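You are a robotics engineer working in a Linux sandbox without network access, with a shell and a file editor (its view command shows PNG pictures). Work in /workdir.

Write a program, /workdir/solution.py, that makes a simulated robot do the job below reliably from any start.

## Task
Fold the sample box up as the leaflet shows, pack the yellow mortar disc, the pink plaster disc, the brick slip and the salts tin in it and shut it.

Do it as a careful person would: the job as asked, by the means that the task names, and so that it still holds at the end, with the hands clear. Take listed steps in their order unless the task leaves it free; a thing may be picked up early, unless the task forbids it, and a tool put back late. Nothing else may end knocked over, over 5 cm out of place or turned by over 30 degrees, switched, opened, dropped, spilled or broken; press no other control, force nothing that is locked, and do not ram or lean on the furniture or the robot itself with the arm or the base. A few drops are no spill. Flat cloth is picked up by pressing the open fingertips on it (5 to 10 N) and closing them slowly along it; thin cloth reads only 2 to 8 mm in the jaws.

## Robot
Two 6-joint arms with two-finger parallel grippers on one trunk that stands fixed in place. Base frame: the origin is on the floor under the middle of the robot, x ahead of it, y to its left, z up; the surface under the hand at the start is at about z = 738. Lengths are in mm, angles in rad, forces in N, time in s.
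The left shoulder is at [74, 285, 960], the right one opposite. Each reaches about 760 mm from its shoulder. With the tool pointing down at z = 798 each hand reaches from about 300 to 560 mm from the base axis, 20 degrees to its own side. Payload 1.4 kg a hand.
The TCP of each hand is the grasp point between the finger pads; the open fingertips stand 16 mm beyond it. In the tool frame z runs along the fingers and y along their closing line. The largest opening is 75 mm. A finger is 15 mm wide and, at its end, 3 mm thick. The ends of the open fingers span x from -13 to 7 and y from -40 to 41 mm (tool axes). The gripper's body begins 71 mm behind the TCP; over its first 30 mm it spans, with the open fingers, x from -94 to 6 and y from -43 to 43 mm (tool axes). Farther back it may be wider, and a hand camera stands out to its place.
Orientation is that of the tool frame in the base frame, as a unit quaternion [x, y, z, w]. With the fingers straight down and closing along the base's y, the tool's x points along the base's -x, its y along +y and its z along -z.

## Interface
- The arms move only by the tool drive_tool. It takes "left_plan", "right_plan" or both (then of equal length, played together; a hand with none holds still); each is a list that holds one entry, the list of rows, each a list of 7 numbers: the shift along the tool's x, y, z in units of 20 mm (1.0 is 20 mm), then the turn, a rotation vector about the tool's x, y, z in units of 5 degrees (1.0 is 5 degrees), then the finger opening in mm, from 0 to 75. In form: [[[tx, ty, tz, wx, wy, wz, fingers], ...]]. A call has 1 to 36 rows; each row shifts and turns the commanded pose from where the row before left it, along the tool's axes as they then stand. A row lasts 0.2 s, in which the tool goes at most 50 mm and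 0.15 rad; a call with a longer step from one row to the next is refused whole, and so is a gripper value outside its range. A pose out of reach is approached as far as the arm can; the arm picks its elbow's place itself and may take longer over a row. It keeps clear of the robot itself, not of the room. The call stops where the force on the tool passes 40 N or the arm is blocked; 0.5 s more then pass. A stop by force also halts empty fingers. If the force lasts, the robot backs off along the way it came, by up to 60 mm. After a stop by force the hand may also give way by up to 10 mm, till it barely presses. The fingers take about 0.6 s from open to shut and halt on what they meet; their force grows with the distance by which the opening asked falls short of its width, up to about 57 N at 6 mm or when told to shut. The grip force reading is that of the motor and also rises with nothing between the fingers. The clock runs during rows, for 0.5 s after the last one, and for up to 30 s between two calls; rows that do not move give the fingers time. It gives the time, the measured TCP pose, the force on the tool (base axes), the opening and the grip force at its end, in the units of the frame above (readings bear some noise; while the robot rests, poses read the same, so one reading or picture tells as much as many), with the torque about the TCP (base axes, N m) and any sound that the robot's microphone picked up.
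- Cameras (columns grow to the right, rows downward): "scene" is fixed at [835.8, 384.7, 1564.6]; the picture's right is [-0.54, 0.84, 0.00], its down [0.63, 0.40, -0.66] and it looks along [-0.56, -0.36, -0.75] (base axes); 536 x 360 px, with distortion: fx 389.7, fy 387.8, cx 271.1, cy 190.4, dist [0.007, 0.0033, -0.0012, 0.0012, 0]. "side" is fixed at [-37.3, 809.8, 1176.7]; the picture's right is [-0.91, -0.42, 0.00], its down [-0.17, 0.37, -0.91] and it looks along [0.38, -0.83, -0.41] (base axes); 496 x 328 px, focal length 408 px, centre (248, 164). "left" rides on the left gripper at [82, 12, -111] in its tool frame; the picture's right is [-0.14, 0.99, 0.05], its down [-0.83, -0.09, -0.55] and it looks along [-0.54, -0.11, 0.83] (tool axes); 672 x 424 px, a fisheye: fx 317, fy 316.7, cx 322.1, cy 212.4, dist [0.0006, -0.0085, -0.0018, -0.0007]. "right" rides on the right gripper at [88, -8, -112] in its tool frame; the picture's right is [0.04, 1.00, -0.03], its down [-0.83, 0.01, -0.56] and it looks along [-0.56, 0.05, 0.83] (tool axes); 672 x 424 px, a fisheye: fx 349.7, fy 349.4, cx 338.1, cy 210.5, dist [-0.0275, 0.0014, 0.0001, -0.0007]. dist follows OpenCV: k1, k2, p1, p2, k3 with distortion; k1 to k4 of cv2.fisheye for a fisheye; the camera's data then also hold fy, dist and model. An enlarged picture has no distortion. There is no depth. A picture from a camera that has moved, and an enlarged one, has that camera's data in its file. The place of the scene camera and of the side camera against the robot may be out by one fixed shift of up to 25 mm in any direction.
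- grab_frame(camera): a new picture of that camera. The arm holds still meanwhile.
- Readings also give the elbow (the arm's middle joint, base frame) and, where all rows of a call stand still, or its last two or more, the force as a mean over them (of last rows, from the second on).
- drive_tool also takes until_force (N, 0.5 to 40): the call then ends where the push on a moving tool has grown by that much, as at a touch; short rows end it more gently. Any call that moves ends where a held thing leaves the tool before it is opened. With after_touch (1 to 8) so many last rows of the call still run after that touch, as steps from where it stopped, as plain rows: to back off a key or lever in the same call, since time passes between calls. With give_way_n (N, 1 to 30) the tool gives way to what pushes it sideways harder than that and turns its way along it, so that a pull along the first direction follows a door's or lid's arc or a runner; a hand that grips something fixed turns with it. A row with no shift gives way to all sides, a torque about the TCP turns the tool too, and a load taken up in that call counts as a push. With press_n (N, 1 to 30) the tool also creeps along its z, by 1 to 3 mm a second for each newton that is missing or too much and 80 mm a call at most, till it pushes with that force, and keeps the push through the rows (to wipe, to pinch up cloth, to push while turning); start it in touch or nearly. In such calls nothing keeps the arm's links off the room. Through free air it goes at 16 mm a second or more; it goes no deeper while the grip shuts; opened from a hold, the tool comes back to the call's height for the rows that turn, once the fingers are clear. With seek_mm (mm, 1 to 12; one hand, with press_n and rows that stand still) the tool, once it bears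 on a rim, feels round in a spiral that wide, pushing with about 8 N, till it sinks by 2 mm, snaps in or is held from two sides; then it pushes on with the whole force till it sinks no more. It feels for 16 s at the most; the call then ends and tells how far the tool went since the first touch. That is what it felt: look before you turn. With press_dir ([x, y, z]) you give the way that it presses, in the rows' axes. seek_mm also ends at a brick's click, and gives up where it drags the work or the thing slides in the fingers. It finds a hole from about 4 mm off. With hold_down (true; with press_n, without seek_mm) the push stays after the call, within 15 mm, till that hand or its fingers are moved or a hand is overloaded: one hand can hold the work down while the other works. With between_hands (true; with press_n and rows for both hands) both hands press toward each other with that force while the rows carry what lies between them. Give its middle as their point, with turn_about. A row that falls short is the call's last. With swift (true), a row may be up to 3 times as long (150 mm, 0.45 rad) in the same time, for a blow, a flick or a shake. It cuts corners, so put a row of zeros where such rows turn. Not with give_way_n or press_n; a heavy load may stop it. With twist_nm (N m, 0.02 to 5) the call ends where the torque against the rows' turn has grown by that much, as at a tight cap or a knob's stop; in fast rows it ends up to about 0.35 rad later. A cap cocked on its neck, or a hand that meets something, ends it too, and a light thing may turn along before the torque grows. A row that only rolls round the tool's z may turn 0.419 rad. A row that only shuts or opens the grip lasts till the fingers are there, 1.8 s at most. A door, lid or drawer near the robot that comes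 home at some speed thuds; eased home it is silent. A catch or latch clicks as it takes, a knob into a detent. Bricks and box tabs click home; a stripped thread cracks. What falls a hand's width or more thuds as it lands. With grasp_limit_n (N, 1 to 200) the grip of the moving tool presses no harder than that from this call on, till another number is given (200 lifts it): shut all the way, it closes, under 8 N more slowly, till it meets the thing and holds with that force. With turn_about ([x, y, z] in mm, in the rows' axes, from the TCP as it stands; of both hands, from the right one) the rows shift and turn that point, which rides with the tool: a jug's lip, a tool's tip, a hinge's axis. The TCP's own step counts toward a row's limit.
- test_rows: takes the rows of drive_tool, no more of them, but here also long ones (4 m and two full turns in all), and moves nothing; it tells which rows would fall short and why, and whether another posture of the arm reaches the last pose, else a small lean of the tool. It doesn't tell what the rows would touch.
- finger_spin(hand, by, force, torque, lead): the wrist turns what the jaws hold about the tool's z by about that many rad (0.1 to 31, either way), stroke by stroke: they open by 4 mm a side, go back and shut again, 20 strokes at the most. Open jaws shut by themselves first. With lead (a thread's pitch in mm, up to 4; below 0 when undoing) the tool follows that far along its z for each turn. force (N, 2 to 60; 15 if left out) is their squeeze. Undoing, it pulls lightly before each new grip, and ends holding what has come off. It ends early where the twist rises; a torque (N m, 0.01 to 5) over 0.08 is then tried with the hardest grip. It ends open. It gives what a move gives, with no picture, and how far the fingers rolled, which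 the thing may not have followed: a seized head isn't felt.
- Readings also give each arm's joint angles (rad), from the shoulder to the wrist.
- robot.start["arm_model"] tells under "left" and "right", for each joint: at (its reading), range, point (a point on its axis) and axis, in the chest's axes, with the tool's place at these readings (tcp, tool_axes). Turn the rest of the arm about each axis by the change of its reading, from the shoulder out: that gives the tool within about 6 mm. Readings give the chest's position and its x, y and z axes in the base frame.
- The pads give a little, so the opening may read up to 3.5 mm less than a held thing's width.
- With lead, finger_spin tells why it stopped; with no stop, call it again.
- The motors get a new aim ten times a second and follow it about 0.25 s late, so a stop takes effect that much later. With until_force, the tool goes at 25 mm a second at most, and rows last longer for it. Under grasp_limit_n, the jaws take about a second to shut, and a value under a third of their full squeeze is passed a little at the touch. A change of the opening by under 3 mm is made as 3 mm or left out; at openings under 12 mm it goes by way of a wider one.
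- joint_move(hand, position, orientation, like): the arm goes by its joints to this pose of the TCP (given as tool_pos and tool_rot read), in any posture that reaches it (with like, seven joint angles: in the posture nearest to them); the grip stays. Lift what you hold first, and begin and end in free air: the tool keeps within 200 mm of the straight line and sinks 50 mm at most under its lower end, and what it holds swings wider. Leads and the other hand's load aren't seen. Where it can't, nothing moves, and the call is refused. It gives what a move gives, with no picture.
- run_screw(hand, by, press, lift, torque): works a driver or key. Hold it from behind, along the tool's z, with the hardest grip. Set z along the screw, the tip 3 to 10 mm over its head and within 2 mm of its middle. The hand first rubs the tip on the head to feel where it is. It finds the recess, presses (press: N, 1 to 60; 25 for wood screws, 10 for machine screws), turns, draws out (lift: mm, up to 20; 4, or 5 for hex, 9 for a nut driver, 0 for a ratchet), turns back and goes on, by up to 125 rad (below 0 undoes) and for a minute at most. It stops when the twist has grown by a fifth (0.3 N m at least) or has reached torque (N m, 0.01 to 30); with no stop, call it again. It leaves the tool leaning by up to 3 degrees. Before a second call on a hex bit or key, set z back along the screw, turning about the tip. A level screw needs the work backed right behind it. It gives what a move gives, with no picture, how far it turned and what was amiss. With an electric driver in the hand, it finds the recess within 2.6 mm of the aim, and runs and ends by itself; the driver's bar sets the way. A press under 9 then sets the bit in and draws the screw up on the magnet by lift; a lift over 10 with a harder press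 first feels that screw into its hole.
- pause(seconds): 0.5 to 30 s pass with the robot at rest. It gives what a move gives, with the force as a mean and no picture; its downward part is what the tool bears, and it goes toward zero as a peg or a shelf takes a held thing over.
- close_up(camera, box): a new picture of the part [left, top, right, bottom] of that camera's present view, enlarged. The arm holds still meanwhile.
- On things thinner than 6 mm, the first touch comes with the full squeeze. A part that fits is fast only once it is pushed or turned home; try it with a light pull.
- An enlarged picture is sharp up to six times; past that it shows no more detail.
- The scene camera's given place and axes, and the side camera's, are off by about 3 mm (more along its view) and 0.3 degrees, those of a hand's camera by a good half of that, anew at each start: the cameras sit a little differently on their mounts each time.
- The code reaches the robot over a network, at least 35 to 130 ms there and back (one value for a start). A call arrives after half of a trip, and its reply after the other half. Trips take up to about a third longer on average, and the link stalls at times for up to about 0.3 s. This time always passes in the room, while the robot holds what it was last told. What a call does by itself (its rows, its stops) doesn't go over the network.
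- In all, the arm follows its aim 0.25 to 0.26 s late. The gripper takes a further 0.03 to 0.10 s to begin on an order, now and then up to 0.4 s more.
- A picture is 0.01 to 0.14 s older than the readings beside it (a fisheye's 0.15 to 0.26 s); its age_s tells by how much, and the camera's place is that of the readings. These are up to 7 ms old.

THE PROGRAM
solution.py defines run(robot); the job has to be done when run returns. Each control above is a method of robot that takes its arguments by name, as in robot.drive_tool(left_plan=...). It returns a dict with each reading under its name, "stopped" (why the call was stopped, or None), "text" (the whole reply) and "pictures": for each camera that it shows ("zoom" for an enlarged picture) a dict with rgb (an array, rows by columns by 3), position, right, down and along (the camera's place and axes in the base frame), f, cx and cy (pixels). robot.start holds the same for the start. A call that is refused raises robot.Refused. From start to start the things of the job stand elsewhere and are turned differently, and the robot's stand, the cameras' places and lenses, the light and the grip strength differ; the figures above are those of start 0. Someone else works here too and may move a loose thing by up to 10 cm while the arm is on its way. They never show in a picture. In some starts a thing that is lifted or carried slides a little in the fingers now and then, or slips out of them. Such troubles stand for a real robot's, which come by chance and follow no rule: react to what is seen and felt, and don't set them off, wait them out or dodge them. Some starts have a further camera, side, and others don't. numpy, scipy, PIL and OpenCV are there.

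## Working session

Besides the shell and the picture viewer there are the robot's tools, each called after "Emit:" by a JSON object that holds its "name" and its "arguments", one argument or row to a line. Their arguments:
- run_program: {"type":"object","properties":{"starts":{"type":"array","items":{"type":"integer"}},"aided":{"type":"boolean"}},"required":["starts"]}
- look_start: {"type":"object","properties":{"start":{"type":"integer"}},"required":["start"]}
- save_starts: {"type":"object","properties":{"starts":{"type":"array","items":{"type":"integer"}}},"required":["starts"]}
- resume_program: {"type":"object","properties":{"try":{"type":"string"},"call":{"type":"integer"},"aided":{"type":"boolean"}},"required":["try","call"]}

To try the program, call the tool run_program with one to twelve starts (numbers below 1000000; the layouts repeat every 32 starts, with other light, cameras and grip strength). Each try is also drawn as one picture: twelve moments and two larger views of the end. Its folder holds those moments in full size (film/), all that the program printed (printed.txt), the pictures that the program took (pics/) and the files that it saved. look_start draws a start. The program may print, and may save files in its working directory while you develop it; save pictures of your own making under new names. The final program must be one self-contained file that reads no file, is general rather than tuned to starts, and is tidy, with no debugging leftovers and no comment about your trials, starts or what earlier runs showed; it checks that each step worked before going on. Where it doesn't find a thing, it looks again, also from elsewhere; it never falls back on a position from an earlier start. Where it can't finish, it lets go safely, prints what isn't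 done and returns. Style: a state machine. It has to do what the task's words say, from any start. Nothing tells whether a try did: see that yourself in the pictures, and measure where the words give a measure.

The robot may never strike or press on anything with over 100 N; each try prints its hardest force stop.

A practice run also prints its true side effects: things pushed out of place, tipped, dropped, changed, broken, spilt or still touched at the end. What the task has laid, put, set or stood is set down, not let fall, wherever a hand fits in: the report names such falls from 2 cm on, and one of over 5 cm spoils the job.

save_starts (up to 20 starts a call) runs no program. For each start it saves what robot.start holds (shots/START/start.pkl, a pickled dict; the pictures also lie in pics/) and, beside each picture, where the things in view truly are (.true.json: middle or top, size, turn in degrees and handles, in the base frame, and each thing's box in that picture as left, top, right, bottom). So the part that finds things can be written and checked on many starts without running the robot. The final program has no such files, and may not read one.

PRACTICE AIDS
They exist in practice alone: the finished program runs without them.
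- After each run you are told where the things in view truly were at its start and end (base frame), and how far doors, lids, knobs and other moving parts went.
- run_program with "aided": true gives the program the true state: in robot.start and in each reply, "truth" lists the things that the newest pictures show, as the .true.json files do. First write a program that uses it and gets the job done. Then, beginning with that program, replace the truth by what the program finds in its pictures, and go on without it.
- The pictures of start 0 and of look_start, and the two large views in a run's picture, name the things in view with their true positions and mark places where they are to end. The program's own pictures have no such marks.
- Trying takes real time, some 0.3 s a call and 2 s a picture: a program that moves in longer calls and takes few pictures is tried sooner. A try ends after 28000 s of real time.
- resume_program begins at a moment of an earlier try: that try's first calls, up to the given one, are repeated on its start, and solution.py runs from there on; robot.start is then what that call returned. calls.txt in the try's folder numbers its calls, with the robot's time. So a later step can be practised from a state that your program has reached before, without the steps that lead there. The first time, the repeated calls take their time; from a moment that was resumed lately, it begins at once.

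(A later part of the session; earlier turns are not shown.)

```bash
cd /workdir; cat src/g_plans.py
```

```text
# --------------------------------------------------------------------------
# The ways in which each step can be done
# --------------------------------------------------------------------------

Pick = namedtuple("Pick", "worth hand how first sweep")
Plan = namedtuple("Plan", "worth pose work hold")
AMPLE = 5.0
PRESS = 26.0


class Choices:
    """Ways for a hand to do one thing. Each entry holds a cost, its settings and its key ways in the box frame.

    The hand may touch the named panels, and has to keep clear of the others also at the given changes of their angles.
    """

    def __init__(self, hand, entries, touches=(), changes=()):
        self.hand, self.touches, self.changes = hand, touches, changes
        costs, self.hows, ways = zip(*entries)
        self.costs = np.array(costs)
        self.poses, self.openings, self.forces = (
            np.array([[way[k] for way in entry] for entry in ways], float) for k in range(3))


def down(force):
    return np.array([0.0, 0.0, -force])


def finger(side, opening):
    """The tip of one finger's inner face, in the tool frame."""
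    return (0.0, side * opening / 2, 16.0)


def raised(pose, height):
    return tr(0, 0, height - apply(pose, TIP)[2]) @ pose


def standing_on(spot, turn):
    """The pose in which the shut fingers just stand on the flat card."""
    return at((*spot, HALF + 7 * abs(turn[2, 0])), turn)


def press_turns(hand):
    s = -SIDE[hand]
    return [(tilt / 40 + abs(roll) / 120, tool(s * azimuth, tilt, s * roll))
            for azimuth in (0, 30, 60, 90) for tilt in (15, 30, 42) for roll in (-45, 0, 45)]


def presses(hand, spots, changes=()):
    """Holding the card down at one of the spots, each given with its cost."""
    poses = [(cost + extra, standing_on(spot, turn)) for cost, spot in spots for extra, turn in press_turns(hand)]
    return Choices(hand, [(cost, T, [Way(raised(T, 70), 0), Way(T, 0, down(PRESS))]) for cost, T in poses], (), changes)


def pinches(hand, poses, box, walls):
    """Holding a standing wall between the fingers."""
    return Choices(hand, [(cost, T, [Way(raised(T, box.H + 20), 50), Way(T, 40)]) for cost, T in poses], walls)


class Flange:
    """A hand that straddles a panel, its inner finger beside the crease and its outer finger at the cut edge."""

    def __init__(self, box, name, along, side, lean):
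        panel = box.panels[name]
        outline = apply(inv(panel.crease), np.pad(panel.outline, ((0, 0), (0, 1))))
        rim = outline[outline[:, 0] < outline[:, 0].min() + 1]
        self.width = -rim[0, 0] - (3 if name == "inner" else 0)
        self.inset = 10 if name == "inner" else min(11, (75 - self.width) / 2)
        self.span = self.width + self.inset
        self.wide = min(75, self.span + 9)
        self.crease = panel.crease @ tr(0, rim[:, 1].mean() + along)
        self.side, self.turn, self.hook = side, rx(lean) @ tool(-90 * side), finger(-side, 75)

    def straddle(self, opening, tilt, z=HALF):
        return self.crease @ at((self.inset, 0, z), ry(tilt) @ self.turn, finger(self.side, opening))

    def hook_at(self, place, force=(0, 0, 0)):
        return Way(self.crease @ at(place, self.turn, self.hook), 75, self.crease[:3, :3] @ force)

    def push(self, angle, force=0.0):
        return self.hook_at(apply(ry(angle), (12 - self.width, 0, -HALF)), apply(ry(angle), (0, 0, force)))

    @staticmethod
    def press(tilt):
        return down(np.interp(tilt, (13, 35), (PRESS, 18)))

    def pinch_ways(self):
        return [Way(self.straddle(self.wide, -2.5, 65), self.wide), Way(self.straddle(self.wide, -2.5), 75, down(PRESS)),
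                *(Way(self.straddle(self.span, tilt), self.span, self.press(tilt)) for tilt in (15, 35))]

    def fold_ways(self):
        return self.pinch_ways() + [self.hook_at((-self.width - 8, 0, 0)), self.push(90, 5), self.push(150, 19)]


def flange_step(box, name):
    """For each hand: its ways to fold a side or a wing, and the other hand's ways to hold the card meanwhile."""
    sx = np.sign(box.panels[name].outline[0, 0])
    if name.startswith("side"):
        ys = [(cost, s * (box.b - inset)) for s in (-1, 1) for cost, inset in ((0.5, 13), (0, 28))]
    else:
        ys = [(0.5, box.f + 13), (0, box.f + 28), (0.3, box.L - 28), (0.8, box.L - 16)]
    spots = [(cost + abs(x + 10) / 80, (sx * x, y)) for x in (-45, -10, 15) for cost, y in ys]
    flanges = [((lean / 14) ** 2 + abs(along) / 50, Flange(box, name, along, side, lean))
               for along in (-18, 0, 18) for side in (-1, 1) for lean in (-20, -10, 0, 10, 20)]
    return [(Choices(hand, [(cost, flange, flange.fold_ways()) for cost, flange in flanges], box.family(name)),
             presses(OTHER[hand], spots, [{name: angle} for angle in (90, 130, 170)])) for hand in HANDS]


class Ear:
    """Shut fingers that sweep an ear of a standing side round its crease."""

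    def __init__(self, box, name, turn):
        self.box, self.name, self.turn = box, name, turn
        self.spot = np.sign(box.panels[name].outline[0]) * (box.a + box.H - 24, box.b + 33)

    def push(self, angle, force=0.0, gap=0.0):
        panel = self.box.panels[self.name]
        T = self.box.frame(self.name, {panel.parent: 90, self.name: angle})
        balls = hand_balls(0.0)[:FINGER_BALLS]
        X = apply(inv(T) @ at(apply(T, (*self.spot, 0)), self.turn), balls[:, :3])
        over = block_distance(X[:, :2], panel.outline.min(0), panel.outline.max(0)) < balls[:, 3]
        depth = (X[over, 2] + balls[over, 3]).max() + HALF + gap
        return Way(at(apply(T, (*self.spot, -depth)), self.turn), 0, T[:3, 2] * force)

    def ways(self):
        ways = [self.push(angle, force) for angle, force in ((-55, 0), (30, 0), (100, 2), (165, 3))]
        return [Way(raised(ways[0].pose, self.box.H + 20), 0)] + ways


def ear_step(box, name):
    sx, sy = np.sign(box.panels[name].outline[0])
    hand = "left" if sy > 0 else "right"
    ears = [(abs(azimuth - 50) / 40 + abs(tilt - 15) / 25 + abs(roll + 20) / 60,
             Ear(box, name, tool(-sy * azimuth, tilt, -sy * roll)))
            for azimuth in (10, 30, 50, 70) for tilt in (10, 22, 34) for roll in (-50, -20, 10)]
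    holds = [(abs(y - 35) / 50 + tilt / 50, at((sx * box.a, -sy * y, box.H - 28), tool(90 * sy, tilt)))
             for y in (15, 30, 42, 55) for tilt in (10, 20, 30, 38, 45)]
    return [(Choices(hand, [(cost, ear, ear.ways()) for cost, ear in ears], [name]),
             pinches(OTHER[hand], holds, box, [box.panels[name].parent]))]


class Front:
    """A hand that raises the front wall and rolls the inner wall over the ears."""

    def __init__(self, box, tilt):
        self.box, self.turn, self.flange = box, tool(0, tilt), Flange(box, "inner", 0, 1, -tilt)
        self.opening = box.H - 12
        self.pusher = finger(1, self.opening + 3)

    def place(self, out, up):
        """A place given in wall heights before the front crease and above it."""
        return 0, -self.box.b - out * self.box.H, up * self.box.H

    def hook_at(self, place, force=(0, 0, 0)):
        return Way(at(place, rx(10) @ self.turn, self.flange.hook), 75, force)

    def lift(self, wall, roll):
        T = self.box.frame("inner", {"front": wall, "top": roll / 2, "inner": roll / 2})
        return self.hook_at(apply(T, (0, 1 - self.box.end, -HALF)) + down(np.interp(wall, (5, 40), (7, 20))),
                            (0, 4 if wall < 20 else 2, 1))

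    def shoulder(self, wall, gap=0.0, depth=10.0):
        """The outer finger at the top of the front wall, once that is rolled, and the inner finger on the inner wall."""
        _, y, z = apply(rx(-wall), (0, -self.box.H, -HALF))
        return Way(at((0, y - self.box.b - gap, z - depth), rx(28) @ self.turn, finger(-1, self.opening)), self.opening,
                   (0, 0 if gap else 2.5, 0))

    def push_at(self, place, lean=20, force=(0, 0, 0)):
        return Way(at(place, rx(lean) @ self.turn, self.pusher), self.opening, force)

    def roll(self, angle):
        return self.push_at(apply(tr(0, 3.5 - self.box.b, self.box.H) @ rx(-angle), (0, 0, self.box.H - 20)))

    def astride(self, opening, z, force=0.0):
        return Way(at((0, max(opening, 12) / 2 - self.box.b - HALF, z), self.turn), opening, down(force))

    def ways(self):
        return self.flange.pinch_ways() + [self.lift(65, 25), self.push_at(self.place(2.2, 0.8)), self.roll(0),
                                           self.roll(90), self.astride(0, 15, 33)]


def front_step(box):
    fronts = [(abs(tilt - 10) / 10, Front(box, tilt)) for tilt in (0, 10, 20)]
    spots = [(y / 100, (x, y)) for x in (-30, 0, 30) for y in (45, box.b - 15)]
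    return [(Choices("right", [(cost, front, front.ways()) for cost, front in fronts],
                     box.family("front") + ["front earL", "front earR"]), presses("left", spots))]


class Lid:
    """The left hand at the lid: it pinches the flap, or it pushes with shut fingers."""
    FLANK = (0.0, -5.0, -4.0)

    def __init__(self, box, tilt, x=0.0, highest=85.0):
        self.box, self.turn, self.x, self.highest = box, tool(0, tilt), x, highest
        self.flange = Flange(box, "flap", x, -1, min(tilt, 20))
        self.ajar = self.angle_at(box.w + 27)

    def angle_at(self, height):
        """The lid's angle at which its end is that high above the walls."""
        return np.degrees(np.arccos(height / (self.box.L - self.box.f)))

    def felt(self, tip):
        """The lid's angle, from the place of a fingertip that presses on it."""
        return np.degrees(np.arctan2(self.box.b - tip[1], tip[2] - self.box.H - 2))

    def pinch(self, back, flap, distance=24, force=0.0):
        T = self.box.frame("flap", {"back": back, "lid": 0, "flap": flap})
        return Way(at(apply(T, (self.x, self.box.L + distance, 0)), rx(max(38, back + flap) - 90) @ self.turn), 0,
                   apply(rx(back), (0, force, 0)))

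    def approach(self, z):
        return Way(raised(self.pinch(0, 0, self.box.w + 25).pose, z), 25)

    def swing(self, back):
        return self.pinch(back, 34 - back / 3, force=1.5)

    def carry(self, back):
        edge = apply(self.box.frame("lid", {"back": back, "lid": 0}), (self.x, self.box.L, -HALF))
        return Way(at(edge, rx(-45) @ self.turn, self.FLANK), 0)

    def push(self, back, lid, share, force=(0, 0, 0)):
        spot = (self.x, self.box.f + share * (self.box.L - self.box.f), -4)
        return Way(at(apply(self.box.frame("lid", {"back": back, "lid": lid}), spot), rx(-45) @ self.turn), 0, force)

    def behind(self, z, gap=50, sway=0):
        return Way(at((self.x + sway, self.box.L + gap, z), rx(-45) @ self.turn), 0)

    def crease_ways(self):
        return self.flange.pinch_ways() + [self.approach(60), self.approach(14), self.swing(45), self.swing(self.highest), self.pinch(0, 120)]

    def shut_ways(self):
        return [self.behind(110), self.behind(12), self.carry(40), self.carry(70), self.push(92, 0, 0.3),
                self.push(92, 20, 0.65), self.push(92, 60, 0.65), self.push(92, 90, 0.65, down(12))]


def back_step(box):
    lids = [(abs(tilt - 10) / 25 + abs(x) / 30 + (85 - highest) / 15, Lid(box, tilt, x, highest))
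            for tilt in (0, 10, 20, 30) for x in (-20, 0) for highest in (85, 70)]
    spots = [(abs(y - 40) / 60, (x, y)) for x in (-25, 0, 25) for y in (10, 40)]
    return [(Choices("left", [(cost, lid, lid.crease_ways()) for cost, lid in lids], box.family("back")),
             presses("right", spots))]


def stop_at(box, y, z, push=0.0, lean=35):
    """The right hand's shut fingers before the front wall, placed from the middle of its top."""
    return Way(at((0, y - box.b, box.H + z), rx(lean) @ tool(0, 10)), 0, (0, push, 0))


def shut_step(box):
    lids = [(abs(tilt - 10) / 15, Lid(box, tilt)) for tilt in (0, 10, 20, 30)]
    holds = [(abs(tilt - 38) / 20, at((36 - box.a, 3 - box.b, box.H - 22), tool(0, tilt))) for tilt in (20, 30, 38)]
    stops = [stop_at(box, -60, -14), stop_at(box, -35, 20, 0, 40), stop_at(box, -70, 40)]
    return [(Choices("left", [(cost, lid, lid.shut_ways()) for cost, lid in lids], box.family("back")),
             Choices("right", [(cost, T, [Way(raised(T, box.H + 20), 50), Way(T, 30)] + stops) for cost, T in holds],
                     box.family("front") + box.family("sideL") + box.family("back")))]


def drag_step(box, shift):
    """One hand takes the box along by the shift, by a wall or else by pressing on its floor; the other keeps away."""
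    step = []
    for hand, s in SIDE.items():
        holds = []
        for wall in box.walls():
            for along, tilt, azimuth, lean in product((-45, 0, 45), (0, 18, 34), (-90, 90), (0, 14)[:1 + (wall != "front")]):
                place = ry(lean) @ at((0.5 + 3 * (wall == "front"), along, box.H - 28), tool(azimuth, tilt))
                holds.append((abs(along) / 90 + tilt / 40 + lean / 7, box.panels[wall].crease @ place, 45, 0))
        holds = holds or [(abs(x) / 100 + abs(y - 60) / 100 + abs(tilt) / 20, standing_on((x, y), tool(-s * azimuth, tilt)), 0, 15)
                          for x, y, azimuth, tilt in product((-50, 0, 50), (-50, 0, 60), (0, 45, 90), (-15, 0, 15, 30))]
        ways = [(cost, T, [Way(move @ P, opening, down(force * (P is T))) for move in (np.eye(4), shift)
                           for P in (raised(T, box.H + 20), T)]) for cost, T, opening, force in holds]
        rests = [(azimuth / 30, None, [Way(inv(box.pose) @ rest_pose(OTHER[hand], azimuth), 75)]) for azimuth in (0, 25)]
        step.append((Choices(hand, ways, box.walls() + ["top", "inner"] + ["front earL", "front earR"] * ("front" in box.walls())),
                     Choices(OTHER[hand], rests)))
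    return step


class Planner(Bench):
    """Chooses how a step is done, and where the box has to lie for it."""

    def footing(self, choices, pose):
        """How far the fingertips that come down keep within the table's edges; one of two may also be well beyond them."""
        tips = choices.openings[..., None, None] * [[0, 0.5, 0], [0, -0.5, 0]] + TIP
        tips = apply(choices.poses[:, :, None], tips)
        depth = self.table.inside(apply(pose[..., None, None, None, :, :], tips))
        depth = np.maximum(depth, np.minimum(-18 - depth, np.minimum(depth[..., ::-1], 13)))
        return np.where(tips[..., 2] < 12, depth, np.inf).min((-1, -2))

    def fit(self, choices, ways=None, samples=()):
        """How far the hand keeps from the table, from the standing card that it may not touch and from samples."""
        balls = hand_balls(choices.openings[:, :ways])
        X, radii = apply(choices.poses[:, :ways, None], balls[..., :3]), balls[..., 3]
        gap = X[..., 2] + np.where(np.arange(X.shape[-2]) < FINGER_BALLS, 100, 0)
        for changed in ({}, *choices.changes):
            gap = np.minimum(gap, self.box.distance(X, changed, [*choices.touches, *self.box.flat(changed)]))
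        for sample in samples:
            gap = np.minimum(gap, sample.distance(apply(self.box.pose, X)))
        return (gap - radii).min((-1, -2))

    def rate(self, choices, pose, fit):
        """The choices that can be carried out with the box at the pose, the best first."""
        arm = self.arms[choices.hand]
        q, margin = arm.reach(pose @ choices.poses)
        worth = np.min([margin.min(1), (self.footing(choices, pose) - 6) / 2, fit], 0)
        kept = np.flatnonzero(worth > 0)
        if not len(kept):
            return []
        q, openings = q[kept], choices.openings[kept]
        torque = self.torque(choices.hand, q, choices.forces[kept] @ pose[:3, :3].T)
        X, radii = arm_balls(arm.root, q, openings)
        told = arm_balls(arm.root, q + SERVO_GIVE * torque, openings)[0][:, choices.forces.any((0, 2))]
        sweep = np.concatenate([X, told], 1).reshape(len(kept), -1, 3)
        radii = np.resize(radii, sweep.shape[1])
        worth = np.min([worth[kept], arm.reach(pose @ choices.poses[kept], torque)[1].min(1),
                        (self.leeway(sweep, radii) - 12) / 3], 0)
        picks = [Pick(w, choices.hand, choices.hows[k], Way(choices.poses[k, 0], choices.openings[k, 0]), (X, radii))
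                 for w, k, X in zip(np.minimum(worth, AMPLE) - choices.costs[kept] - self.whim(len(kept)), kept, sweep)]
        return sorted((pick for pick, w in zip(picks, worth) if w > 0), key=lambda pick: -pick.worth)

    def plan_at(self, step, fits, pose):
        """The best plan for a step with the box at the pose, or None."""
        best = Plan(-np.inf, pose, None, None)
        for (working, holding), (work_fit, hold_fit) in zip(step, fits):
            works = self.rate(working, pose, work_fit)[:8]
            holds = self.rate(holding, pose, hold_fit) if works else []
            for work in works:
                near = KDTree(work.sweep[0])
                for hold in holds:
                    worth = work.worth + hold.worth - AMPLE
                    if worth <= best.worth:
                        break
                    distance, k = near.query(hold.sweep[0], 6)
                    gap = (distance - work.sweep[1][k] - hold.sweep[1][:, None]).min()
                    worth -= max(0, 30 - gap) / 4
                    if gap > 8 and worth > best.worth:
                        best = Plan(worth, pose, work, hold)
        return best if best.work else None

    def ease(self, poses):
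        """How far a box at each pose keeps from sliding off the table and from what stands on it."""
        box = self.box
        rim = apply(poses[:, None], box.rims()[0][::3])
        floor = apply(poses[:, None], np.pad(box.panels["floor"].outline, ((0, 0), (0, 1))))
        lid = apply(poses, (0, (box.f + box.L) / 2, 0))
        return np.min([self.table.room(rim).min(1) - 12, self.table.inside(floor).min(1) + 25,
                       self.table.inside(lid) - 15], 0)

    def fits(self, step, ways=None):
        packed = [sample for name, sample in self.samples.items() if self.is_packed(name)]
        return [[self.fit(choices, ways, packed) for choices in pair] for pair in step]

    def lies_at(self, pose):
        left = inv(self.box.pose) @ pose
        return norm(left[:3, 3]) < 7 and (abs(yaw_of(left)) < 4 or not self.box.walls())

    def handiest(self, names, make_step):
        """Of the named panels, the one that is best folded where the box lies, or else elsewhere."""
        steps = [make_step(self.box, name) for name in names]
        plans = [self.plan_at(step, self.fits(step), self.box.pose) for step in steps]
        if len(names) > 1 and not any(plans):
            plans = [self.search(step) for step in steps]
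        return names[np.argmax([plan.worth if plan else -99 for plan in plans])]

    def plan(self, step, content=False):
        plan = self.search(step, content)
        if not plan:
            raise Trouble("the hands can't do this step anywhere on the table")
        return plan

    def search(self, step, content=False):
        """The best plan for a step: where the box lies, if that will do, else at a better place nearby; or None."""
        fits = self.fits(step)
        best = self.plan_at(step, fits, self.box.pose)
        if best and (content or best.worth > 0.5):
            return best
        yaws = range(-30, 31, 10) if self.box.walls() else [yaw_of(self.box.pose)]
        poses = np.array([tr(x, y, self.box.pose[2, 3]) @ rz(yaw)
                          for x, y, yaw in product(range(295, 560, 15), range(-175, 230, 25), yaws)])
        poses = poses[self.ease(poses) > 12]
        shift = inv(self.box.pose) @ poses
        front = apply(poses, (0, self.box.rims()[0][:, 1].min(), 0))
        cost = (1 + norm(shift[:, :2, 3], axis=1) / 150 + abs(turn_of(shift)[:, 2]) / 50 + abs(turn_of(poses)[:, 2]) / 50
                + np.maximum(0, 150 - front[:, :2] @ self.table.edges[1, :2] + self.table.edges[1, 2]) / 15)

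        def hope(choices, poses):
            margin = self.arms[choices.hand].reach(poses[:, None, None] @ choices.poses)[1].min(-1)
            parts = apply(choices.poses[:, :, None], [(-44, 0, -90), (-44, 0, -200), (70, 0, -110), (0, 0, -10)])
            room = self.table.room(apply(poses[:, None, None, None], parts)).min((-1, -2))
            worth = np.min([margin - 3, (self.footing(choices, poses) - 14) / 2, (room - 65) / 3], 0)
            return np.where(worth > -1, np.minimum(worth, AMPLE) - choices.costs, -99).max(1)

        hopes = np.full(len(poses), -99.0)
        for working, holding in step:
            worth = hope(working, poses) - cost
            likely = np.argsort(-worth)[:250]
            hopes[likely] = np.maximum(hopes[likely], worth[likely] + hope(holding, poses[likely]) - AMPLE)
        for _ in range(60):
            k = hopes.argmax()
            if hopes[k] <= (best.worth if best else -50):
                break
            plan = self.plan_at(step, fits, poses[k])
            if plan and self.lies_at(poses[k]):
                plan = plan._replace(pose=self.box.pose)
            if plan and (not best or min(hopes[k], plan.worth - cost[k]) > best.worth):
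                best = plan._replace(worth=min(hopes[k], plan.worth - cost[k]))
            hopes -= 0.3 * (norm(apply(poses, (0, 80, 0)) - apply(poses[k], (0, 80, 0)), axis=1) < 30)
            hopes[k] = -99
        return best
```

```bash
cd /workdir; cat dev/harness.py; grep -n "===" runs/085_start45/log.txt | cut -c1-260 | head -80
```

```text
# ---- dev harness
import pickle,time,traceback,os,sys
np.set_printoptions(precision=1,suppress=True,linewidth=250)
NAMES={'left side':'sideL','right side':'sideR','left front ear':'front earL','right front ear':'front earR','left back ear':'back earL','right back ear':'back earR','front wall':'front','wall top':'top','inner wall':'inner','back wall':'back','lid':'lid','lid flap':'flap','left lid wing':'wingL','right lid wing':'wingR'}
def short(n): return n.replace('front ear','fe').replace('back ear','be')
def freeze(o):
    if isinstance(o,tuple) and hasattr(o,'_fields'): return ('@nt',type(o).__name__,[freeze(x) for x in o])
    if isinstance(o,(Arm,Box,Table)): return ('@ob',type(o).__name__,freeze(o.__dict__))
    if type(o) is dict: return {k:freeze(v) for k,v in o.items()}
    return o
def thaw(o):
    if type(o) is tuple and len(o)==3 and isinstance(o[0],str) and o[0]=='@nt': return globals()[o[1]](*[thaw(x) for x in o[2]])
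    if type(o) is tuple and len(o)==3 and isinstance(o[0],str) and o[0]=='@ob':
        c=globals()[o[1]];d=thaw(o[2])
        if c is Box: x=Box(d['size'],d['pose']);x.angles=dict(d['angles']);return x
        x=c.__new__(c);x.__dict__.update(d);return x
    if type(o) is dict: return {k:thaw(v) for k,v in o.items()}
    return o
LAST={}
def _spy(f,k,g):
    def h(*a): r=f(*a);LAST[k]=g(r);return r
    return h
match_place=_spy(match_place,'q',lambda r:(r[1].sum(),np.count_nonzero(r[1])));match_folds=_spy(match_folds,'f',lambda r:r[1][0])
class Debug(Job):
    n=0;G=None
    def setup(s): s.truth={};s.ang={};s.shown={};s.fresh=set()
    def call(s,name,**kw):
        r=Job.call(s,name,**kw);s.n+=1
        for t in r.get('truth',[]):
            s.truth[t['name']]=t
            if t['name'][11:] in NAMES: s.ang[NAMES[t['name'][11:]]]=t['now'];s.fresh.add(NAMES[t['name'][11:]])
            else: s.fresh.add(t['name'])
        if 'out of reach' in r.get('text','') and name=='drive_tool': s.log('TEXT',r['text'][:300].split('\n')[0],*[a.motors.round() for a in s.arms.values()])
        if r.get('heard'): s.log('heard',r['heard'])
        s.clock=r.get('clock',getattr(s,'clock',0));return r
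    def log(s,*a): print(s.n,*a,file=LOG,flush=True)
    def tpose(s):
        t=s.truth['sample box'];c=np.array(t['centre']);yaw=t['yaw']
        return tr(*c)@rz(yaw)
    def changes(s):
        d=' '.join(f'{short(k)}={v:.0f}' for k,v in s.ang.items() if abs(v-s.shown.get(k,0))>1.5);s.shown.update({k:v for k,v in s.ang.items() if abs(v-s.shown.get(k,0))>1.5})
        if s.G is not None:
            E=inv(s.box.pose)@s.G@s.tpose();e=np.r_[E[:2,3],yaw_of(E)]
            if abs(e).max()>3: d+=f' box{e.round()}'
            if s.truth['sample box']['tilt']>2: d+=f" tilt{s.truth['sample box']['tilt']}"
        return d
    def move(s,ways,**kw):
        try: Job.move(s,ways,**kw)
        finally:
            f=sys._getframe(1)
            if f.f_code.co_name in WATCH:
                for h in ([*ways][:1] if not CAMS else CAMS): s.call('grab_frame',camera=h)
            s.log(f' {f.f_code.co_name}+{f.f_lineno-f.f_code.co_firstlineno}',*[f'{h[0]}{s.where(h,kw.get("point",TIP)).round().astype(int)} e{(s.where(h)-apply(s.aimed(h),TIP)).round().astype(int)} o{s.arms[h].gap:.0f}' for h in ways],s.changes())
    def plan(s,step,**kw):
        t=time.time();p=Job.plan(s,step,**kw);s.log(f'plan {p.worth:.1f} {p.work.hand}',p.pose[:2,3].round(),round(yaw_of(p.pose)),'here' if p.pose is s.box.pose else 'MOVE',f'{time.time()-t:.0f}s');return p
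    def fit_blank(s,*a):
        Job.fit_blank(s,*a)
        s.log('size',s.box.size,s.box.pose[:3,3],round(yaw_of(s.box.pose)),{k[:5]:v.pose[:2,3].round() for k,v in s.samples.items()})
        if 'sample box' in s.truth: s.G=s.box.pose@inv(s.tpose())
    def look(s,hands=HANDS):
        s.call('pause',seconds=0.5);s.fresh=set()
        return [View(s.call('grab_frame',camera=h)['pictures'][h],h,s.arms) for h in hands]
    def keep(s,kind,views,**kw):
        V=[{**{k:v.__dict__[k] for k in ('state','lens','bracket')},'arm':v.arm.hand,'rgb':cv2.imencode('.jpg',v.rgb,[1,97])[1],'blocked':cv2.imencode('.png',v.blocked)[1]} for v in views]
        pickle.dump(dict(kind=kind,n=s.n,views=V,arms=freeze(s.arms),box=freeze(s.box),samples=freeze(s.samples),ang=dict(s.ang),fresh=set(s.fresh),G=s.G,truth=dict(s.truth),**kw),DATA);DATA.flush()
    def locate(s,sights,names,reach,**kw):
        r=Job.locate(s,sights,names,reach,**kw);s.quality=LAST["q"]
        if reach==16: s.log("glance",None if r is None else r.round(),"q%.2f"%(s.quality[0]/(s.quality[1]+1)),s.changes())
        return r
    def track(s,views,names,reach,along=0):
        if names and s.G is not None and set(names)-s.fresh:
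            for c in ('scene','side'):
                with suppress(Trouble): s.call('grab_frame',camera=c)
        s.keep('track',views,names=names,reach=reach);s.folds={}
        ok=Job.track(s,views,names,reach,along);s.folds=LAST.pop("f",{})
        s.log('track' if ok else 'LOST',s.box.pose[:2,3].round(),round(yaw_of(s.box.pose)),'q%.2f/%d'%(s.quality[0]/(s.quality[1]+1),s.quality[1]),*[f'{short(k)}:{v:.0f}'+(f'/{s.ang[k]:.0f}' if k in s.fresh else '')+(f'({s.folds[k][1]:.0f})' if k in s.folds else '') for k,v in s.box.angles.items() if k in names or k in s.fresh and abs(v-s.ang[k])>7],'|',s.changes())
        if CHEAT:
            bad={k:v for k,v in s.ang.items() if k in s.fresh and abs(v-s.box.angles[k])>12};P=s.G@s.tpose()
            if bad or not ok or norm((P-s.box.pose)[:2,3])>8: s.log('CHEAT',bad);s.place_box(tr(*P[:2,3],s.box.pose[2,3])@rz(yaw_of(P)));s.box.angles.update(bad);ok=True
        return ok
    def samples_in(s,views,names,middle,reach):
        if len(views)<5: s.keep('samples',views,names=list(names),middle=middle,reach=reach)
        f=Job.samples_in(s,views,names,middle,reach)
        s.log('samples',*[f"{k[:5]} {f[k].pose[:2,3].round() if k in f else None}"+(f"/{apply(s.G,s.truth[k]['centre'])[:2].round()}" if k in s.truth and s.G is not None else '') for k in names]);return f
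def run(robot):
    global LOG,DATA
    LOG=open('log.txt','w');DATA=open('data.pkl','wb');S={};j=Debug(robot);j.setup();t0=time.time()
    if RESUME:
        j.__dict__.update(thaw(pickle.loads(pickle.load(open(f'/workdir/runs/{RESUME[0]}/snap.pkl','rb'))[RESUME[1]])));j.tries=Counter();exec(FIX)
    try:
        if 'EXP' in globals(): EXP(j)
        while j.state not in ('done',*UNTIL) and time.time()-t0<LIMIT:
            S[j.n]=pickle.dumps(freeze({k:v for k,v in j.__dict__.items() if k!='robot'}));pickle.dump(S,open('snap.pkl','wb'))
            j.state=='check' or j.log(f'=== {j.state} t={getattr(j,"clock",0):.0f} real={time.time()-t0:.0f}');j.advance()
            if j.tries['recovering']>=MAXREC and j.state!='recover': break
    except Exception: print(repr(sys.exc_info()[1])[:200],[f'{f.name}:{f.lineno}' for f in traceback.extract_tb(sys.exc_info()[2])][2:])
    j.log('END',{short(k):round(v) for k,v in j.ang.items()})
    print(j.n,j.state,f'real={time.time()-t0:.0f}',dict((k[-12:],v) for k,v in j.tries.items() if v>1))
_print=print
def print(*a,**k):
    _print(*a,**k)
    if 'file' not in k: _print('!!',*a,file=LOG,flush=True)
1:0 === survey t=0 real=0
5:71 === sides t=137 real=101
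84:197 === sides t=405 real=410
95:216 === recover t=470 real=486
101:227 === sides t=487 real=498
135:270 === sides t=570 real=589
136:270 === ears t=570 real=589
146:286 === ears t=604 real=625
156:302 === ears t=639 real=658
166:320 === ears t=675 real=695
176:338 === ears t=708 real=728
177:338 === front t=708 real=728
214:386 === front t=797 real=834
215:386 === back t=797 real=834
244:432 === back t=901 real=944
245:432 === wings t=901 real=944
289:490 === wings t=1046 real=1169
328:543 === wings t=1160 real=1286
341:563 === wings t=1202 real=1323
353:582 === wings t=1243 real=1359
354:582 === line_up t=1243 real=1359
356:582 === pack t=1243 real=1359
367:599 === pack t=1278 real=1390
379:619 === pack t=1317 real=1421
391:639 === pack t=1353 real=1452
403:660 === pack t=1394 real=1486
405:664 === shut t=1400 real=1490
428:691 === shut t=1460 real=1585
432:696 === recover t=1470 real=1593
439:705 === shut t=1483 real=1603
453:723 === shut t=1520 real=1647
457:728 === recover t=1532 real=1656
464:737 === shut t=1548 real=1668
478:755 === shut t=1588 real=1716
499:787 === shut t=1652 real=1787
501:787 === give_up t=1652 real=1787
```

```bash
cd /workdir; sed -n 245,356p runs/085_start45/log.txt | cut -c1-220
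```

```text
432 === wings t=901 real=944
432 plan -0.5 left [475. -25.] 10 MOVE 21s
437 glance [-1. -3.  4.] q0.31 
438  take_hold+3 l[-99   2  21] e[-3  2 -1] o2  box[-5.  1. -0.]
439  slide+5 l[ 11 -66  24] e[-3  0  2] o2  box[113. -49.  11.]
440  slide+7 l[ 12 -67  24] e[-3  0  1] o30  box[113. -49.  11.]
441  rise+6 l[ 13 -67  75] e[-1 -1 -1] o30  box[113. -49.  11.]
446 track [479. -26.] 10 q0.26/484 back:4/3(111) lid:-4/-2(93) | 
446 plan 1.7 left [479. -26.] 10 here 1s
451 glance [-2.  1. -1.] q0.18 
452  take_hold+5 r[-13 151   3] e[-3 -1 -2] o0  tilt3
453  pinch_up+8 l[ 95 257   2] e[-5  2  2] o63  tilt3
454  pinch_up+10 l[ 97 257   6] e[1 2 5] o54  tilt3
455  pinch_up+15 l[ 70 258   4] e[-18   4   1] o0  tilt3
456  pinch_up+19 l[ 85 254   4] e[-3  0 -2] o75  tilt3
457  pinch_up+21 l[116 255   5] e[-2  1 -3] o75  tilt3
458  pinch_up+8 l[ 98 256   2] e[-2  2  1] o63  tilt3
459  pinch_up+10 l[ 96 255   6] e[1 1 5] o52  tilt3
460  pinch_up+15 l[ 76 257   4] e[-12   2   2] o10  tilt3
461  pinch_up+19 l[ 86 254   5] e[-2  0 -2] o75  tilt3
462  pinch_up+21 l[114 254   5] e[-4  0 -3] o75  tilt3
463  pinch_up+8 l[ 97 256   3] e[-3  2  2] o62  tilt3
464  pinch_up+10 l[ 94 256   6] e[-1  1  5] o46  tilt3
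465  pinch_up+15 l[ 93 256   6] e[5 1 4] o41 lid=0 wingR=11 tilt3
466  pinch_up+15 l[ 97 256   6] e[9 2 4] o41 wingR=19 tilt3
467  pinch_up+15 l[ 98 257  10] e[12  2  6] o32 wingR=42 tilt3
468  pinch_up+19 l[ 84 255   4] e[-4  1 -4] o75 wingR=17 tilt3
469  pinch_up+21 l[115 254   5] e[-3 -1 -3] o75  tilt3
470  swing_over+4 l[125 256   1] e[-8  2  3] o75  tilt3
471  swing_over+19 l[117 257  17] e[-9  2  2] o75 wingR=41 tilt3
472  swing_over+19 l[108 256  26] e[-3  2 -3] o75 wingR=63 tilt3
473  swing_over+19 l[ 95 256  31] e[-2  1 -2] o75 wingR=84 tilt3
474  swing_over+19 l[ 89 256  30] e[ 7  1 -3] o75 wingR=95 tilt3
475  swing_over+19 l[ 88 256  30] e[ 9  2 -1] o75 wingR=97 tilt3
476  swing_over+19 l[ 82 256  29] e[4 2 0] o75 wingR=107 tilt3
477  swing_over+19 l[ 79 257  28] e[6 2 1] o75 wingR=114 tilt3
478  swing_over+19 l[ 77 256  28] e[7 2 3] o75 wingR=117 tilt3
479  swing_over+19 l[ 68 256  23] e[-1  2  0] o75 wingR=136 tilt3
480  swing_over+19 l[ 63 256  17] e[0 2 3] o75 wingR=150 tilt3
481  swing_over+19 l[ 59 256   6] e[-2  2 -2] o75 wingR=172 tilt3
483  fold_flange+10 l[105 256  75] e[-2  1  0] o75 wingR=103 tilt3
484  leave_hold+1 r[-12 151   6] e[-2  0  1] o0  tilt3
485  leave_hold+2 r[-13 153  71] e[-3  2  1] o0 back=4
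490 track [479. -25.] 10 q0.24/495 back:2/4(124) lid:2/-1(106) wingR:106/103(43) | 
490 === wings t=1046 real=1169
490 plan -0.4 left [490. -50.] 10 MOVE 23s
495 glance [-2. -1. -1.] q0.35 
496  take_hold+3 r[-98  -2  21] e[-2 -2 -1] o2 
497  slide+5 r[-93 -27  21] e[-3 -2 -2] o2  box[  4. -23.  -1.]
498  slide+7 r[-94 -27  21] e[-4 -1 -2] o30  box[  4. -23.  -1.]
499  rise+6 r[-90 -26  73] e[ 0 -1 -2] o30  box[  4. -23.  -1.]
504 track [488. -50.] 10 q0.27/494 back:2/4(117) lid:2/-1(101) | 
504 plan 1.0 left [488. -50.] 10 here 1s
509 glance [-2.  0.  0.] q0.36 
510  take_hold+5 r[  5 152   1] e[-5  0 -3] o0  tilt4
511  pinch_up+8 l[-106  258    2] e[-6  4  2] o63  tilt4
512  pinch_up+10 l[-102  259    2] e[-7  4  2] o55  tilt4
513  pinch_up+15 l[-92 257   3] e[-4  3  1] o50 wingL=10 tilt4
514  pinch_up+15 l[-93 257   4] e[-5  3  1] o49 wingL=19 tilt4
515  pinch_up+15 l[-97 256   7] e[-11   2   2] o38 wingL=40 tilt4
516  pinch_up+19 l[-89 254   8] e[-1 -1 -1] o75 wingL=14 tilt4
517  pinch_up+21 l[-120  255    7] e[-2  0 -1] o75  tilt4
518  swing_over+4 l[-133  254    2] e[ 1 -1  3] o75  tilt4
519  swing_over+19 l[-126  253   16] e[ 2 -2  2] o75 wingL=36 tilt4
520  swing_over+19 l[-117  254   26] e[-1  0  1] o75 wingL=54 tilt4
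521  swing_over+19 l[-112  254   30] e[-7  0 -2] o75 wingL=64 tilt4
522  swing_over+19 l[-110  255   31] e[-12   0  -3] o75 wingL=67 tilt4
523  swing_over+19 l[-105  254   33] e[-10   0  -2] o75 wingL=73 tilt4
524  swing_over+19 l[-98 254  34] e[-7  0  0] o75 wingL=83 tilt4
525  swing_over+19 l[-92 254  35] e[-7  0  2] o75 wingL=92 tilt4
526  swing_over+19 l[-92 255  33] e[-10   1   1] o75  tilt4
527  swing_over+19 l[-88 255  32] e[-6  0  1] o75 wingL=99 tilt4
528  swing_over+19 l[-84 255  31] e[-6  0  2] o75 wingL=105 tilt4
529  swing_over+19 l[-81 255  30] e[-6  0  2] o75 wingL=111 tilt4
530  swing_over+19 l[-80 254  28] e[-8  0  2] o75 wingL=115 tilt4
531  swing_over+19 l[-75 254  26] e[-4  0  1] o75 wingL=126 tilt4
532  swing_over+19 l[-70 254  22] e[-3  0  1] o75 wingL=138 tilt4
533  swing_over+19 l[-65 255  13] e[-2  0 -1] o75 wingL=157 tilt4
534  swing_over+19 l[-63 255   7] e[-2  0 -1] o75 wingL=171 tilt4
536  fold_flange+10 l[-109  256   74] e[-2  2 -1] o75 wingL=102 tilt4
537  leave_hold+1 r[  7 152   5] e[-3  0  1] o0  tilt4
538  leave_hold+2 r[  9 152  72] e[-1  1  2] o0 
543 track [488. -50.] 10 q0.25/497 back:4/5(135) lid:0/-1(118) wingL:66/102(34) | 
543 === wings t=1160 real=1286
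543 plan 1.0 left [488. -50.] 10 here 1s
548 glance [-2.  2. -0.] q0.29 
549  take_hold+5 r[  5 152   1] e[-5  1 -3] o0  tilt5
550  expose_edge+6 l[-110  254   64] e[-3  0 -1] o75  tilt5
551  swing_over+4 l[-103  252   24] e[ 6 -3  0] o75  tilt5
552  swing_over+19 l[-80 251  33] e[12 -4  2] o75 wingL=114 tilt5
553  swing_over+19 l[-64 252  25] e[ 8 -2  1] o75 wingL=142 tilt5
554  swing_over+19 l[-58 252  13] e[ 5 -2  1] o75 wingL=163 tilt5
556  fold_flange+10 l[-110  254   74] e[-3  0 -1] o75 wingL=102 tilt5
557  leave_hold+1 r[  6 151   4] e[-4  0  0] o0  tilt5
558  leave_hold+2 r[  8 152  70] e[-2  1  0] o0 back=6
563 track [487. -50.] 10 q0.26/492 back:4/6(133) lid:2/-1(116) wingL:66/102(34) | 
563 === wings t=1202 real=1323
563 plan 1.0 left [487. -50.] 10 here 1s
568 glance [-1.  0.  0.] q0.31 
569  take_hold+5 r[  6 152   1] e[-4  0 -3] o0  box[-0.  3. -0.] tilt6
570  expose_edge+6 l[-110  254   64] e[-3 -1 -1] o75  box[-0.  3. -0.] tilt6
571  swing_over+4 l[-104  254   25] e[ 5 -1  1] o75  box[-0.  3. -0.] tilt6
572  swing_over+19 l[-65 247  39] e[28 -7  9] o75 wingL=112 box[-0.  3. -0.] tilt6
573  swing_over+19 l[-42 252  19] e[24 -3  3] o75 wingL=102 box[-0.  3. -0.] tilt6
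575  fold_flange+10 l[-108  255   74] e[-2  1 -1] o75 wingL=82 box[-0.  3. -0.] tilt6
576  leave_hold+1 r[  7 151   4] e[-3  0  0] o0  box[-0.  3. -0.] tilt6
577  leave_hold+2 r[  9 153  70] e[-1  1  0] o0 
582 track [488. -50.] 10 q0.26/492 back:6/6(134) lid:0/-1(118) wingL:82/83(33) | 
582 === wings t=1243 real=1359
582 === line_up t=1243 real=1359
582 plan 5.0 left [488. -50.] 10 here 0s
582 === pack t=1243 real=1359
```

```bash
cd /workdir; sed -n 403,502p runs/085_start45/log.txt | cut -c1-220; head -4 runs/085_start45/log.txt
```

```text
660 === pack t=1394 real=1486
664 samples salts [525.   8.]/[524.   6.]
664 === shut t=1400 real=1490
664 plan 5.0 left [491. -49.] 10 here 0s
669 glance [ 2.  2. -0.] q0.24 
670  take_hold+3 r[-64 -86  27] e[-3 -1 -2] o9 
671  raise_lid+3 l[ -3 353   9] e[-3  0 -3] o0 
672  raise_lid+4 l[ 11 293   6] e[-3  2 -4] o0 
673  raise_lid+5 l[  0 158 180] e[-4  5 -5] o0 lid=8
674  raise_lid+7 l[ -2 124  99] e[-2  4 -4] o0 back=66
675  raise_lid+7 l[-3 95 93] e[-3  7 -7] o0 back=82
676  raise_lid+7 l[ -2  78 127] e[-2  5 -2] o0 back=90
677  raise_lid+7 l[  0  56 147] e[ 0  5 -1] o0 lid=17
678  raise_lid+7 l[ -2  78 156] e[-2  1 -1] o0 back=87 lid=10
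679  leave_hold+1 r[-64 -87  27] e[-3 -2 -2] o30 
680  leave_hold+2 r[-61 -86  69] e[ 0 -1 -2] o30 
681  block_front+1 r[  0 -93  35] e[ 0 -1 -1] o0 
682  raise_lid+10 l[ 20  -1 129] e[20 10 32] o0 front=90 beL=96 back=91 lid=40 box[ 18. -24. -10.]
683  hook_flap+4 r[  -1 -117   73] e[-1  1 -3] o0  box[ 13. -18. -10.]
684  lower_lid+10 l[ 12  -4 127] e[12  1 21] o0 r[ -2 -93  73] e[-2 -2 -3] o0 flap=56 box[ 11. -28. -10.]
685  lower_lid+12 r[  -1 -160   88] e[-1 -2 -2] o0  box[ 11. -28. -10.]
686  lower_lid+14 l[ -2 168 145] e[-2  0  1] o0 beL=89 back=44 lid=19 box[ 10. -29. -10.]
691 LOST [495. -71.] 10 q0.17/352 back:52/43 lid:45/19 flap:65/56 |  box[ 10. -29. -10.]
691 track [510. -99.] 1 q0.29/356 back:46/43(-5) lid:36/19(-11) flap:64/56(1) | 
691 samples yello [ 557. -132.]/[ 555. -131.] pink  [ 466. -135.]/[ 465. -134.] brick [467. -55.]/[465. -55.] salts [554. -49.]/[552. -48.]
691 === shut t=1460 real=1585
691 plan 5.0 left [510. -99.] 1 here 0s
696 glance None q0.09 
!! While shutting the lid: the box isn't where it was
696 === recover t=1470 real=1593
697  let_go+6 l[ -5 354 107] e[-3  0 -1] o0 
698  rise+6 l[ -6 355 147] e[-3  1 -2] o0 
699  let_go+6 r[-62 -89  68] e[-2 -2 -1] o50 
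700  rise+6 r[-62 -91 107] e[-1 -3 -2] o50 
705 track [509. -99.] 1 q0.28/315 back:40/44(10) lid:34/19(6) flap:48/56(4) | 
705 samples yello [ 555. -132.]/[ 555. -131.] pink  [ 465. -134.]/[ 465. -134.] brick [465. -55.]/[465. -55.] salts None/[552. -48.]
705 === shut t=1483 real=1603
705 plan 5.0 left [509. -99.] 1 here 0s
710 glance [ 2.  1. -1.] q0.17 
711  block_front+1 r[ -1 -93  34] e[-1 -1 -3] o0 
712  right_lid+4 l[ -6 162  36] e[-6  0 -3] o0 
713  right_lid+5 l[ 0 82 64] e[ 0  7 -4] o0 back=90 lid=25
714  right_lid+6 l[23 35 80] e[ 23  46 -16] o0 beL=96 lid=40 beR=98 box[ 17. -30. -10.]
715  hook_flap+4 r[   1 -124   71] e[ 1 -6 -5] o0 beL=94 lid=31 beR=95 box[  1. -37.  -3.]
716  lower_lid+10 l[-1  1 98] e[-1  6 -8] o0 r[  0 -91  75] e[ 0  0 -1] o0 beL=90 lid=29 box[  2. -62.  -4.]
717  lower_lid+12 r[   0 -159   90] e[ 0 -1 -1] o0  box[  2. -62.  -4.]
718  lower_lid+14 l[ -1 165 143] e[-1 -2 -1] o0 lid=20 flap=54 box[  2. -62.  -4.]
723 LOST [ 510. -126.] 1 q0.03/360 back:52/45 lid:45/20 flap:65/54 | back=45 box[  2. -62.  -4.]
723 track [ 513. -191.] -3 q0.26/336 back:46/45(-2) lid:34/20(-7) flap:60/54(4) | 
723 samples yello [ 557. -226.]/[ 556. -225.] pink  [ 467. -223.]/[ 465. -222.] brick [ 469. -145.]/[ 471. -143.] salts [ 560. -143.]/[ 559. -142.]
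723 === shut t=1520 real=1647
723 plan 3.7 left [ 513. -191.] -3 here 0s
728 glance None q0.09 
!! While shutting the lid: the box isn't where it was
728 === recover t=1532 real=1656
729  let_go+6 l[ -5 349 105] e[-3 -2 -3] o0 
730  rise+6 l[ -5 347 147] e[-3 -4 -1] o0 
731  let_go+6 r[-60 -88  67] e[ 1 -1 -1] o50 
732  rise+6 r[-60 -89 106] e[ 1 -3 -2] o50 
737 track [ 513. -190.] -3 q0.25/339 back:46/45(24) lid:22/20(18) flap:52/54(12) | 
737 samples yello [ 557. -225.]/[ 556. -225.] pink  [ 467. -223.]/[ 465. -222.] brick [ 472. -142.]/[ 471. -143.] salts None/[ 559. -142.]
737 === shut t=1548 real=1668
737 plan 3.7 left [ 513. -190.] -3 here 0s
742 glance [1. 1. 1.] q0.20 
743  block_front+1 r[ -3 -91  32] e[-3  1 -4] o0 
744  right_lid+4 l[ -4 161  36] e[-4  0 -4] o0 
745  right_lid+5 l[ 0 85 66] e[ 0  7 -4] o0 back=90 lid=23
746  right_lid+6 l[ 32   7 124] e[32 18 27] o0 lid=40 box[ 18. -21. -12.]
747  hook_flap+4 r[  -1 -120   74] e[-1 -2 -1] o0 beL=94 box[ 13. -17. -12.]
748  lower_lid+10 l[ 16   4 124] e[16  9 18] o0 r[  0 -98  69] e[ 0 -7 -6] o0 lid=38 flap=48 box[ 10. -29. -12.]
749  lower_lid+12 r[  -9 -139   90] e[-9 19  0] o0 lid=40 box[  9. -31. -12.]
750  lower_lid+14 l[ -3 166 143] e[-3 -1 -1] o0 lid=20 box[  8. -32. -12.]
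755 LOST [ 512. -208.] -3 q0.04/381 back:52/44 lid:45/19 flap:65/48 | beL=89 back=44 box[  8. -32. -12.]
755 track [ 520. -242.] -15 q0.24/370 back:46/44(-9) lid:38/19(-11) flap:60/48(1) | 
755 samples yello [ 557. -285.]/[ 555. -283.] pink  [ 466. -266.]/[ 465. -262.] brick [ 490. -187.]/[ 487. -185.] salts [ 576. -203.]/[ 574. -202.]
755 === shut t=1588 real=1716
755 plan 3.2 left [ 475. -175.] 0 MOVE 0s
760 glance [-0. -1. -0.] q0.10 
761  take_hold+3 r[ -3 -87  21] e[-3 -2 -2] o9 
762  slide+5 r[-37 -31  21] e[ 1 -3 -2] o9  box[-57.  52.  15.]
763  slide+7 r[-37 -33  20] e[ 1 -4 -3] o30  box[-57.  52.  15.]
764  rise+6 r[-38 -29  75] e[ 0 -1 -1] o30  box[-57.  52.  15.]
769 track [ 479. -178.] 0 q0.28/318 back:46/43(13) lid:32/19(8) flap:60/48(1) | 
769 plan 5.0 left [ 479. -178.] 0 here 0s
774 glance [-0.  1.  2.] q0.10 
775  block_front+1 r[  0 -92  34] e[ 0  0 -3] o0 
776  right_lid+4 l[ -5 159  41] e[-5  1 -4] o0 
777  right_lid+5 l[-1 84 62] e[-1  9 -7] o0 back=90 lid=24
778  right_lid+6 l[24 35 76] e[ 24  46 -20] o0 beL=93 lid=40 box[ 19. -32. -13.]
779  hook_flap+4 r[   1 -124   72] e[ 1 -7 -3] o0 beL=91 lid=28 box[  5. -39.  -5.]
780  lower_lid+10 l[  2   1 100] e[ 2  5 -7] o0 r[  0 -92  74] e[ 0 -1 -1] o0 back=89 beR=94 box[  7. -67.  -8.]
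781  lower_lid+12 r[  -8 -139   91] e[-8 19  0] o0  box[  7. -67.  -8.]
782  lower_lid+14 l[ -3 165 145] e[-3 -2  1] o0 lid=20 box[  7. -67.  -8.]
787 LOST [ 479. -208.] 0 q0.03/354 back:52/45 lid:45/20 flap:65/48 | beL=89 back=45 box[  7. -67.  -8.]
787 track [ 484. -277.] -8 q0.22/344 back:46/45(-2) lid:34/20(-9) flap:64/48(1) | 
787 samples yello [ 527. -318.]/[ 526. -313.] pink  [ 436. -304.]/[ 434. -302.] brick [ 449. -224.]/[ 448. -223.] salts [ 540. -229.]/[ 537. -229.]
787 === shut t=1652 real=1787
!! Giving up: shutting the lid failed 6 times
787 === give_up t=1652 real=1787
788  let_go+6 l[-137  244  166] e[-3 -1 -8] o75 
0 === survey t=0 real=0
27 size [192.2 174.4  50.3   8.8   3.4] [406.6 273.5 735.8] -11 {}
27 samples yello [336.   5.]/[336.   6.] pink  [ 351. -101.]/[ 351. -101.] brick [453. -11.]/[454. -12.] salts [552. -43.]/[556. -45.]
71 size [193.9 175.9  50.5   8.2   3.8] [406.8 274.5 730.9] -11 {'yello': array([336.,   5.]), 'pink ': array([ 351., -101.]), 'brick': array([453., -11.]), 'salts': array([552., -43.])}
```

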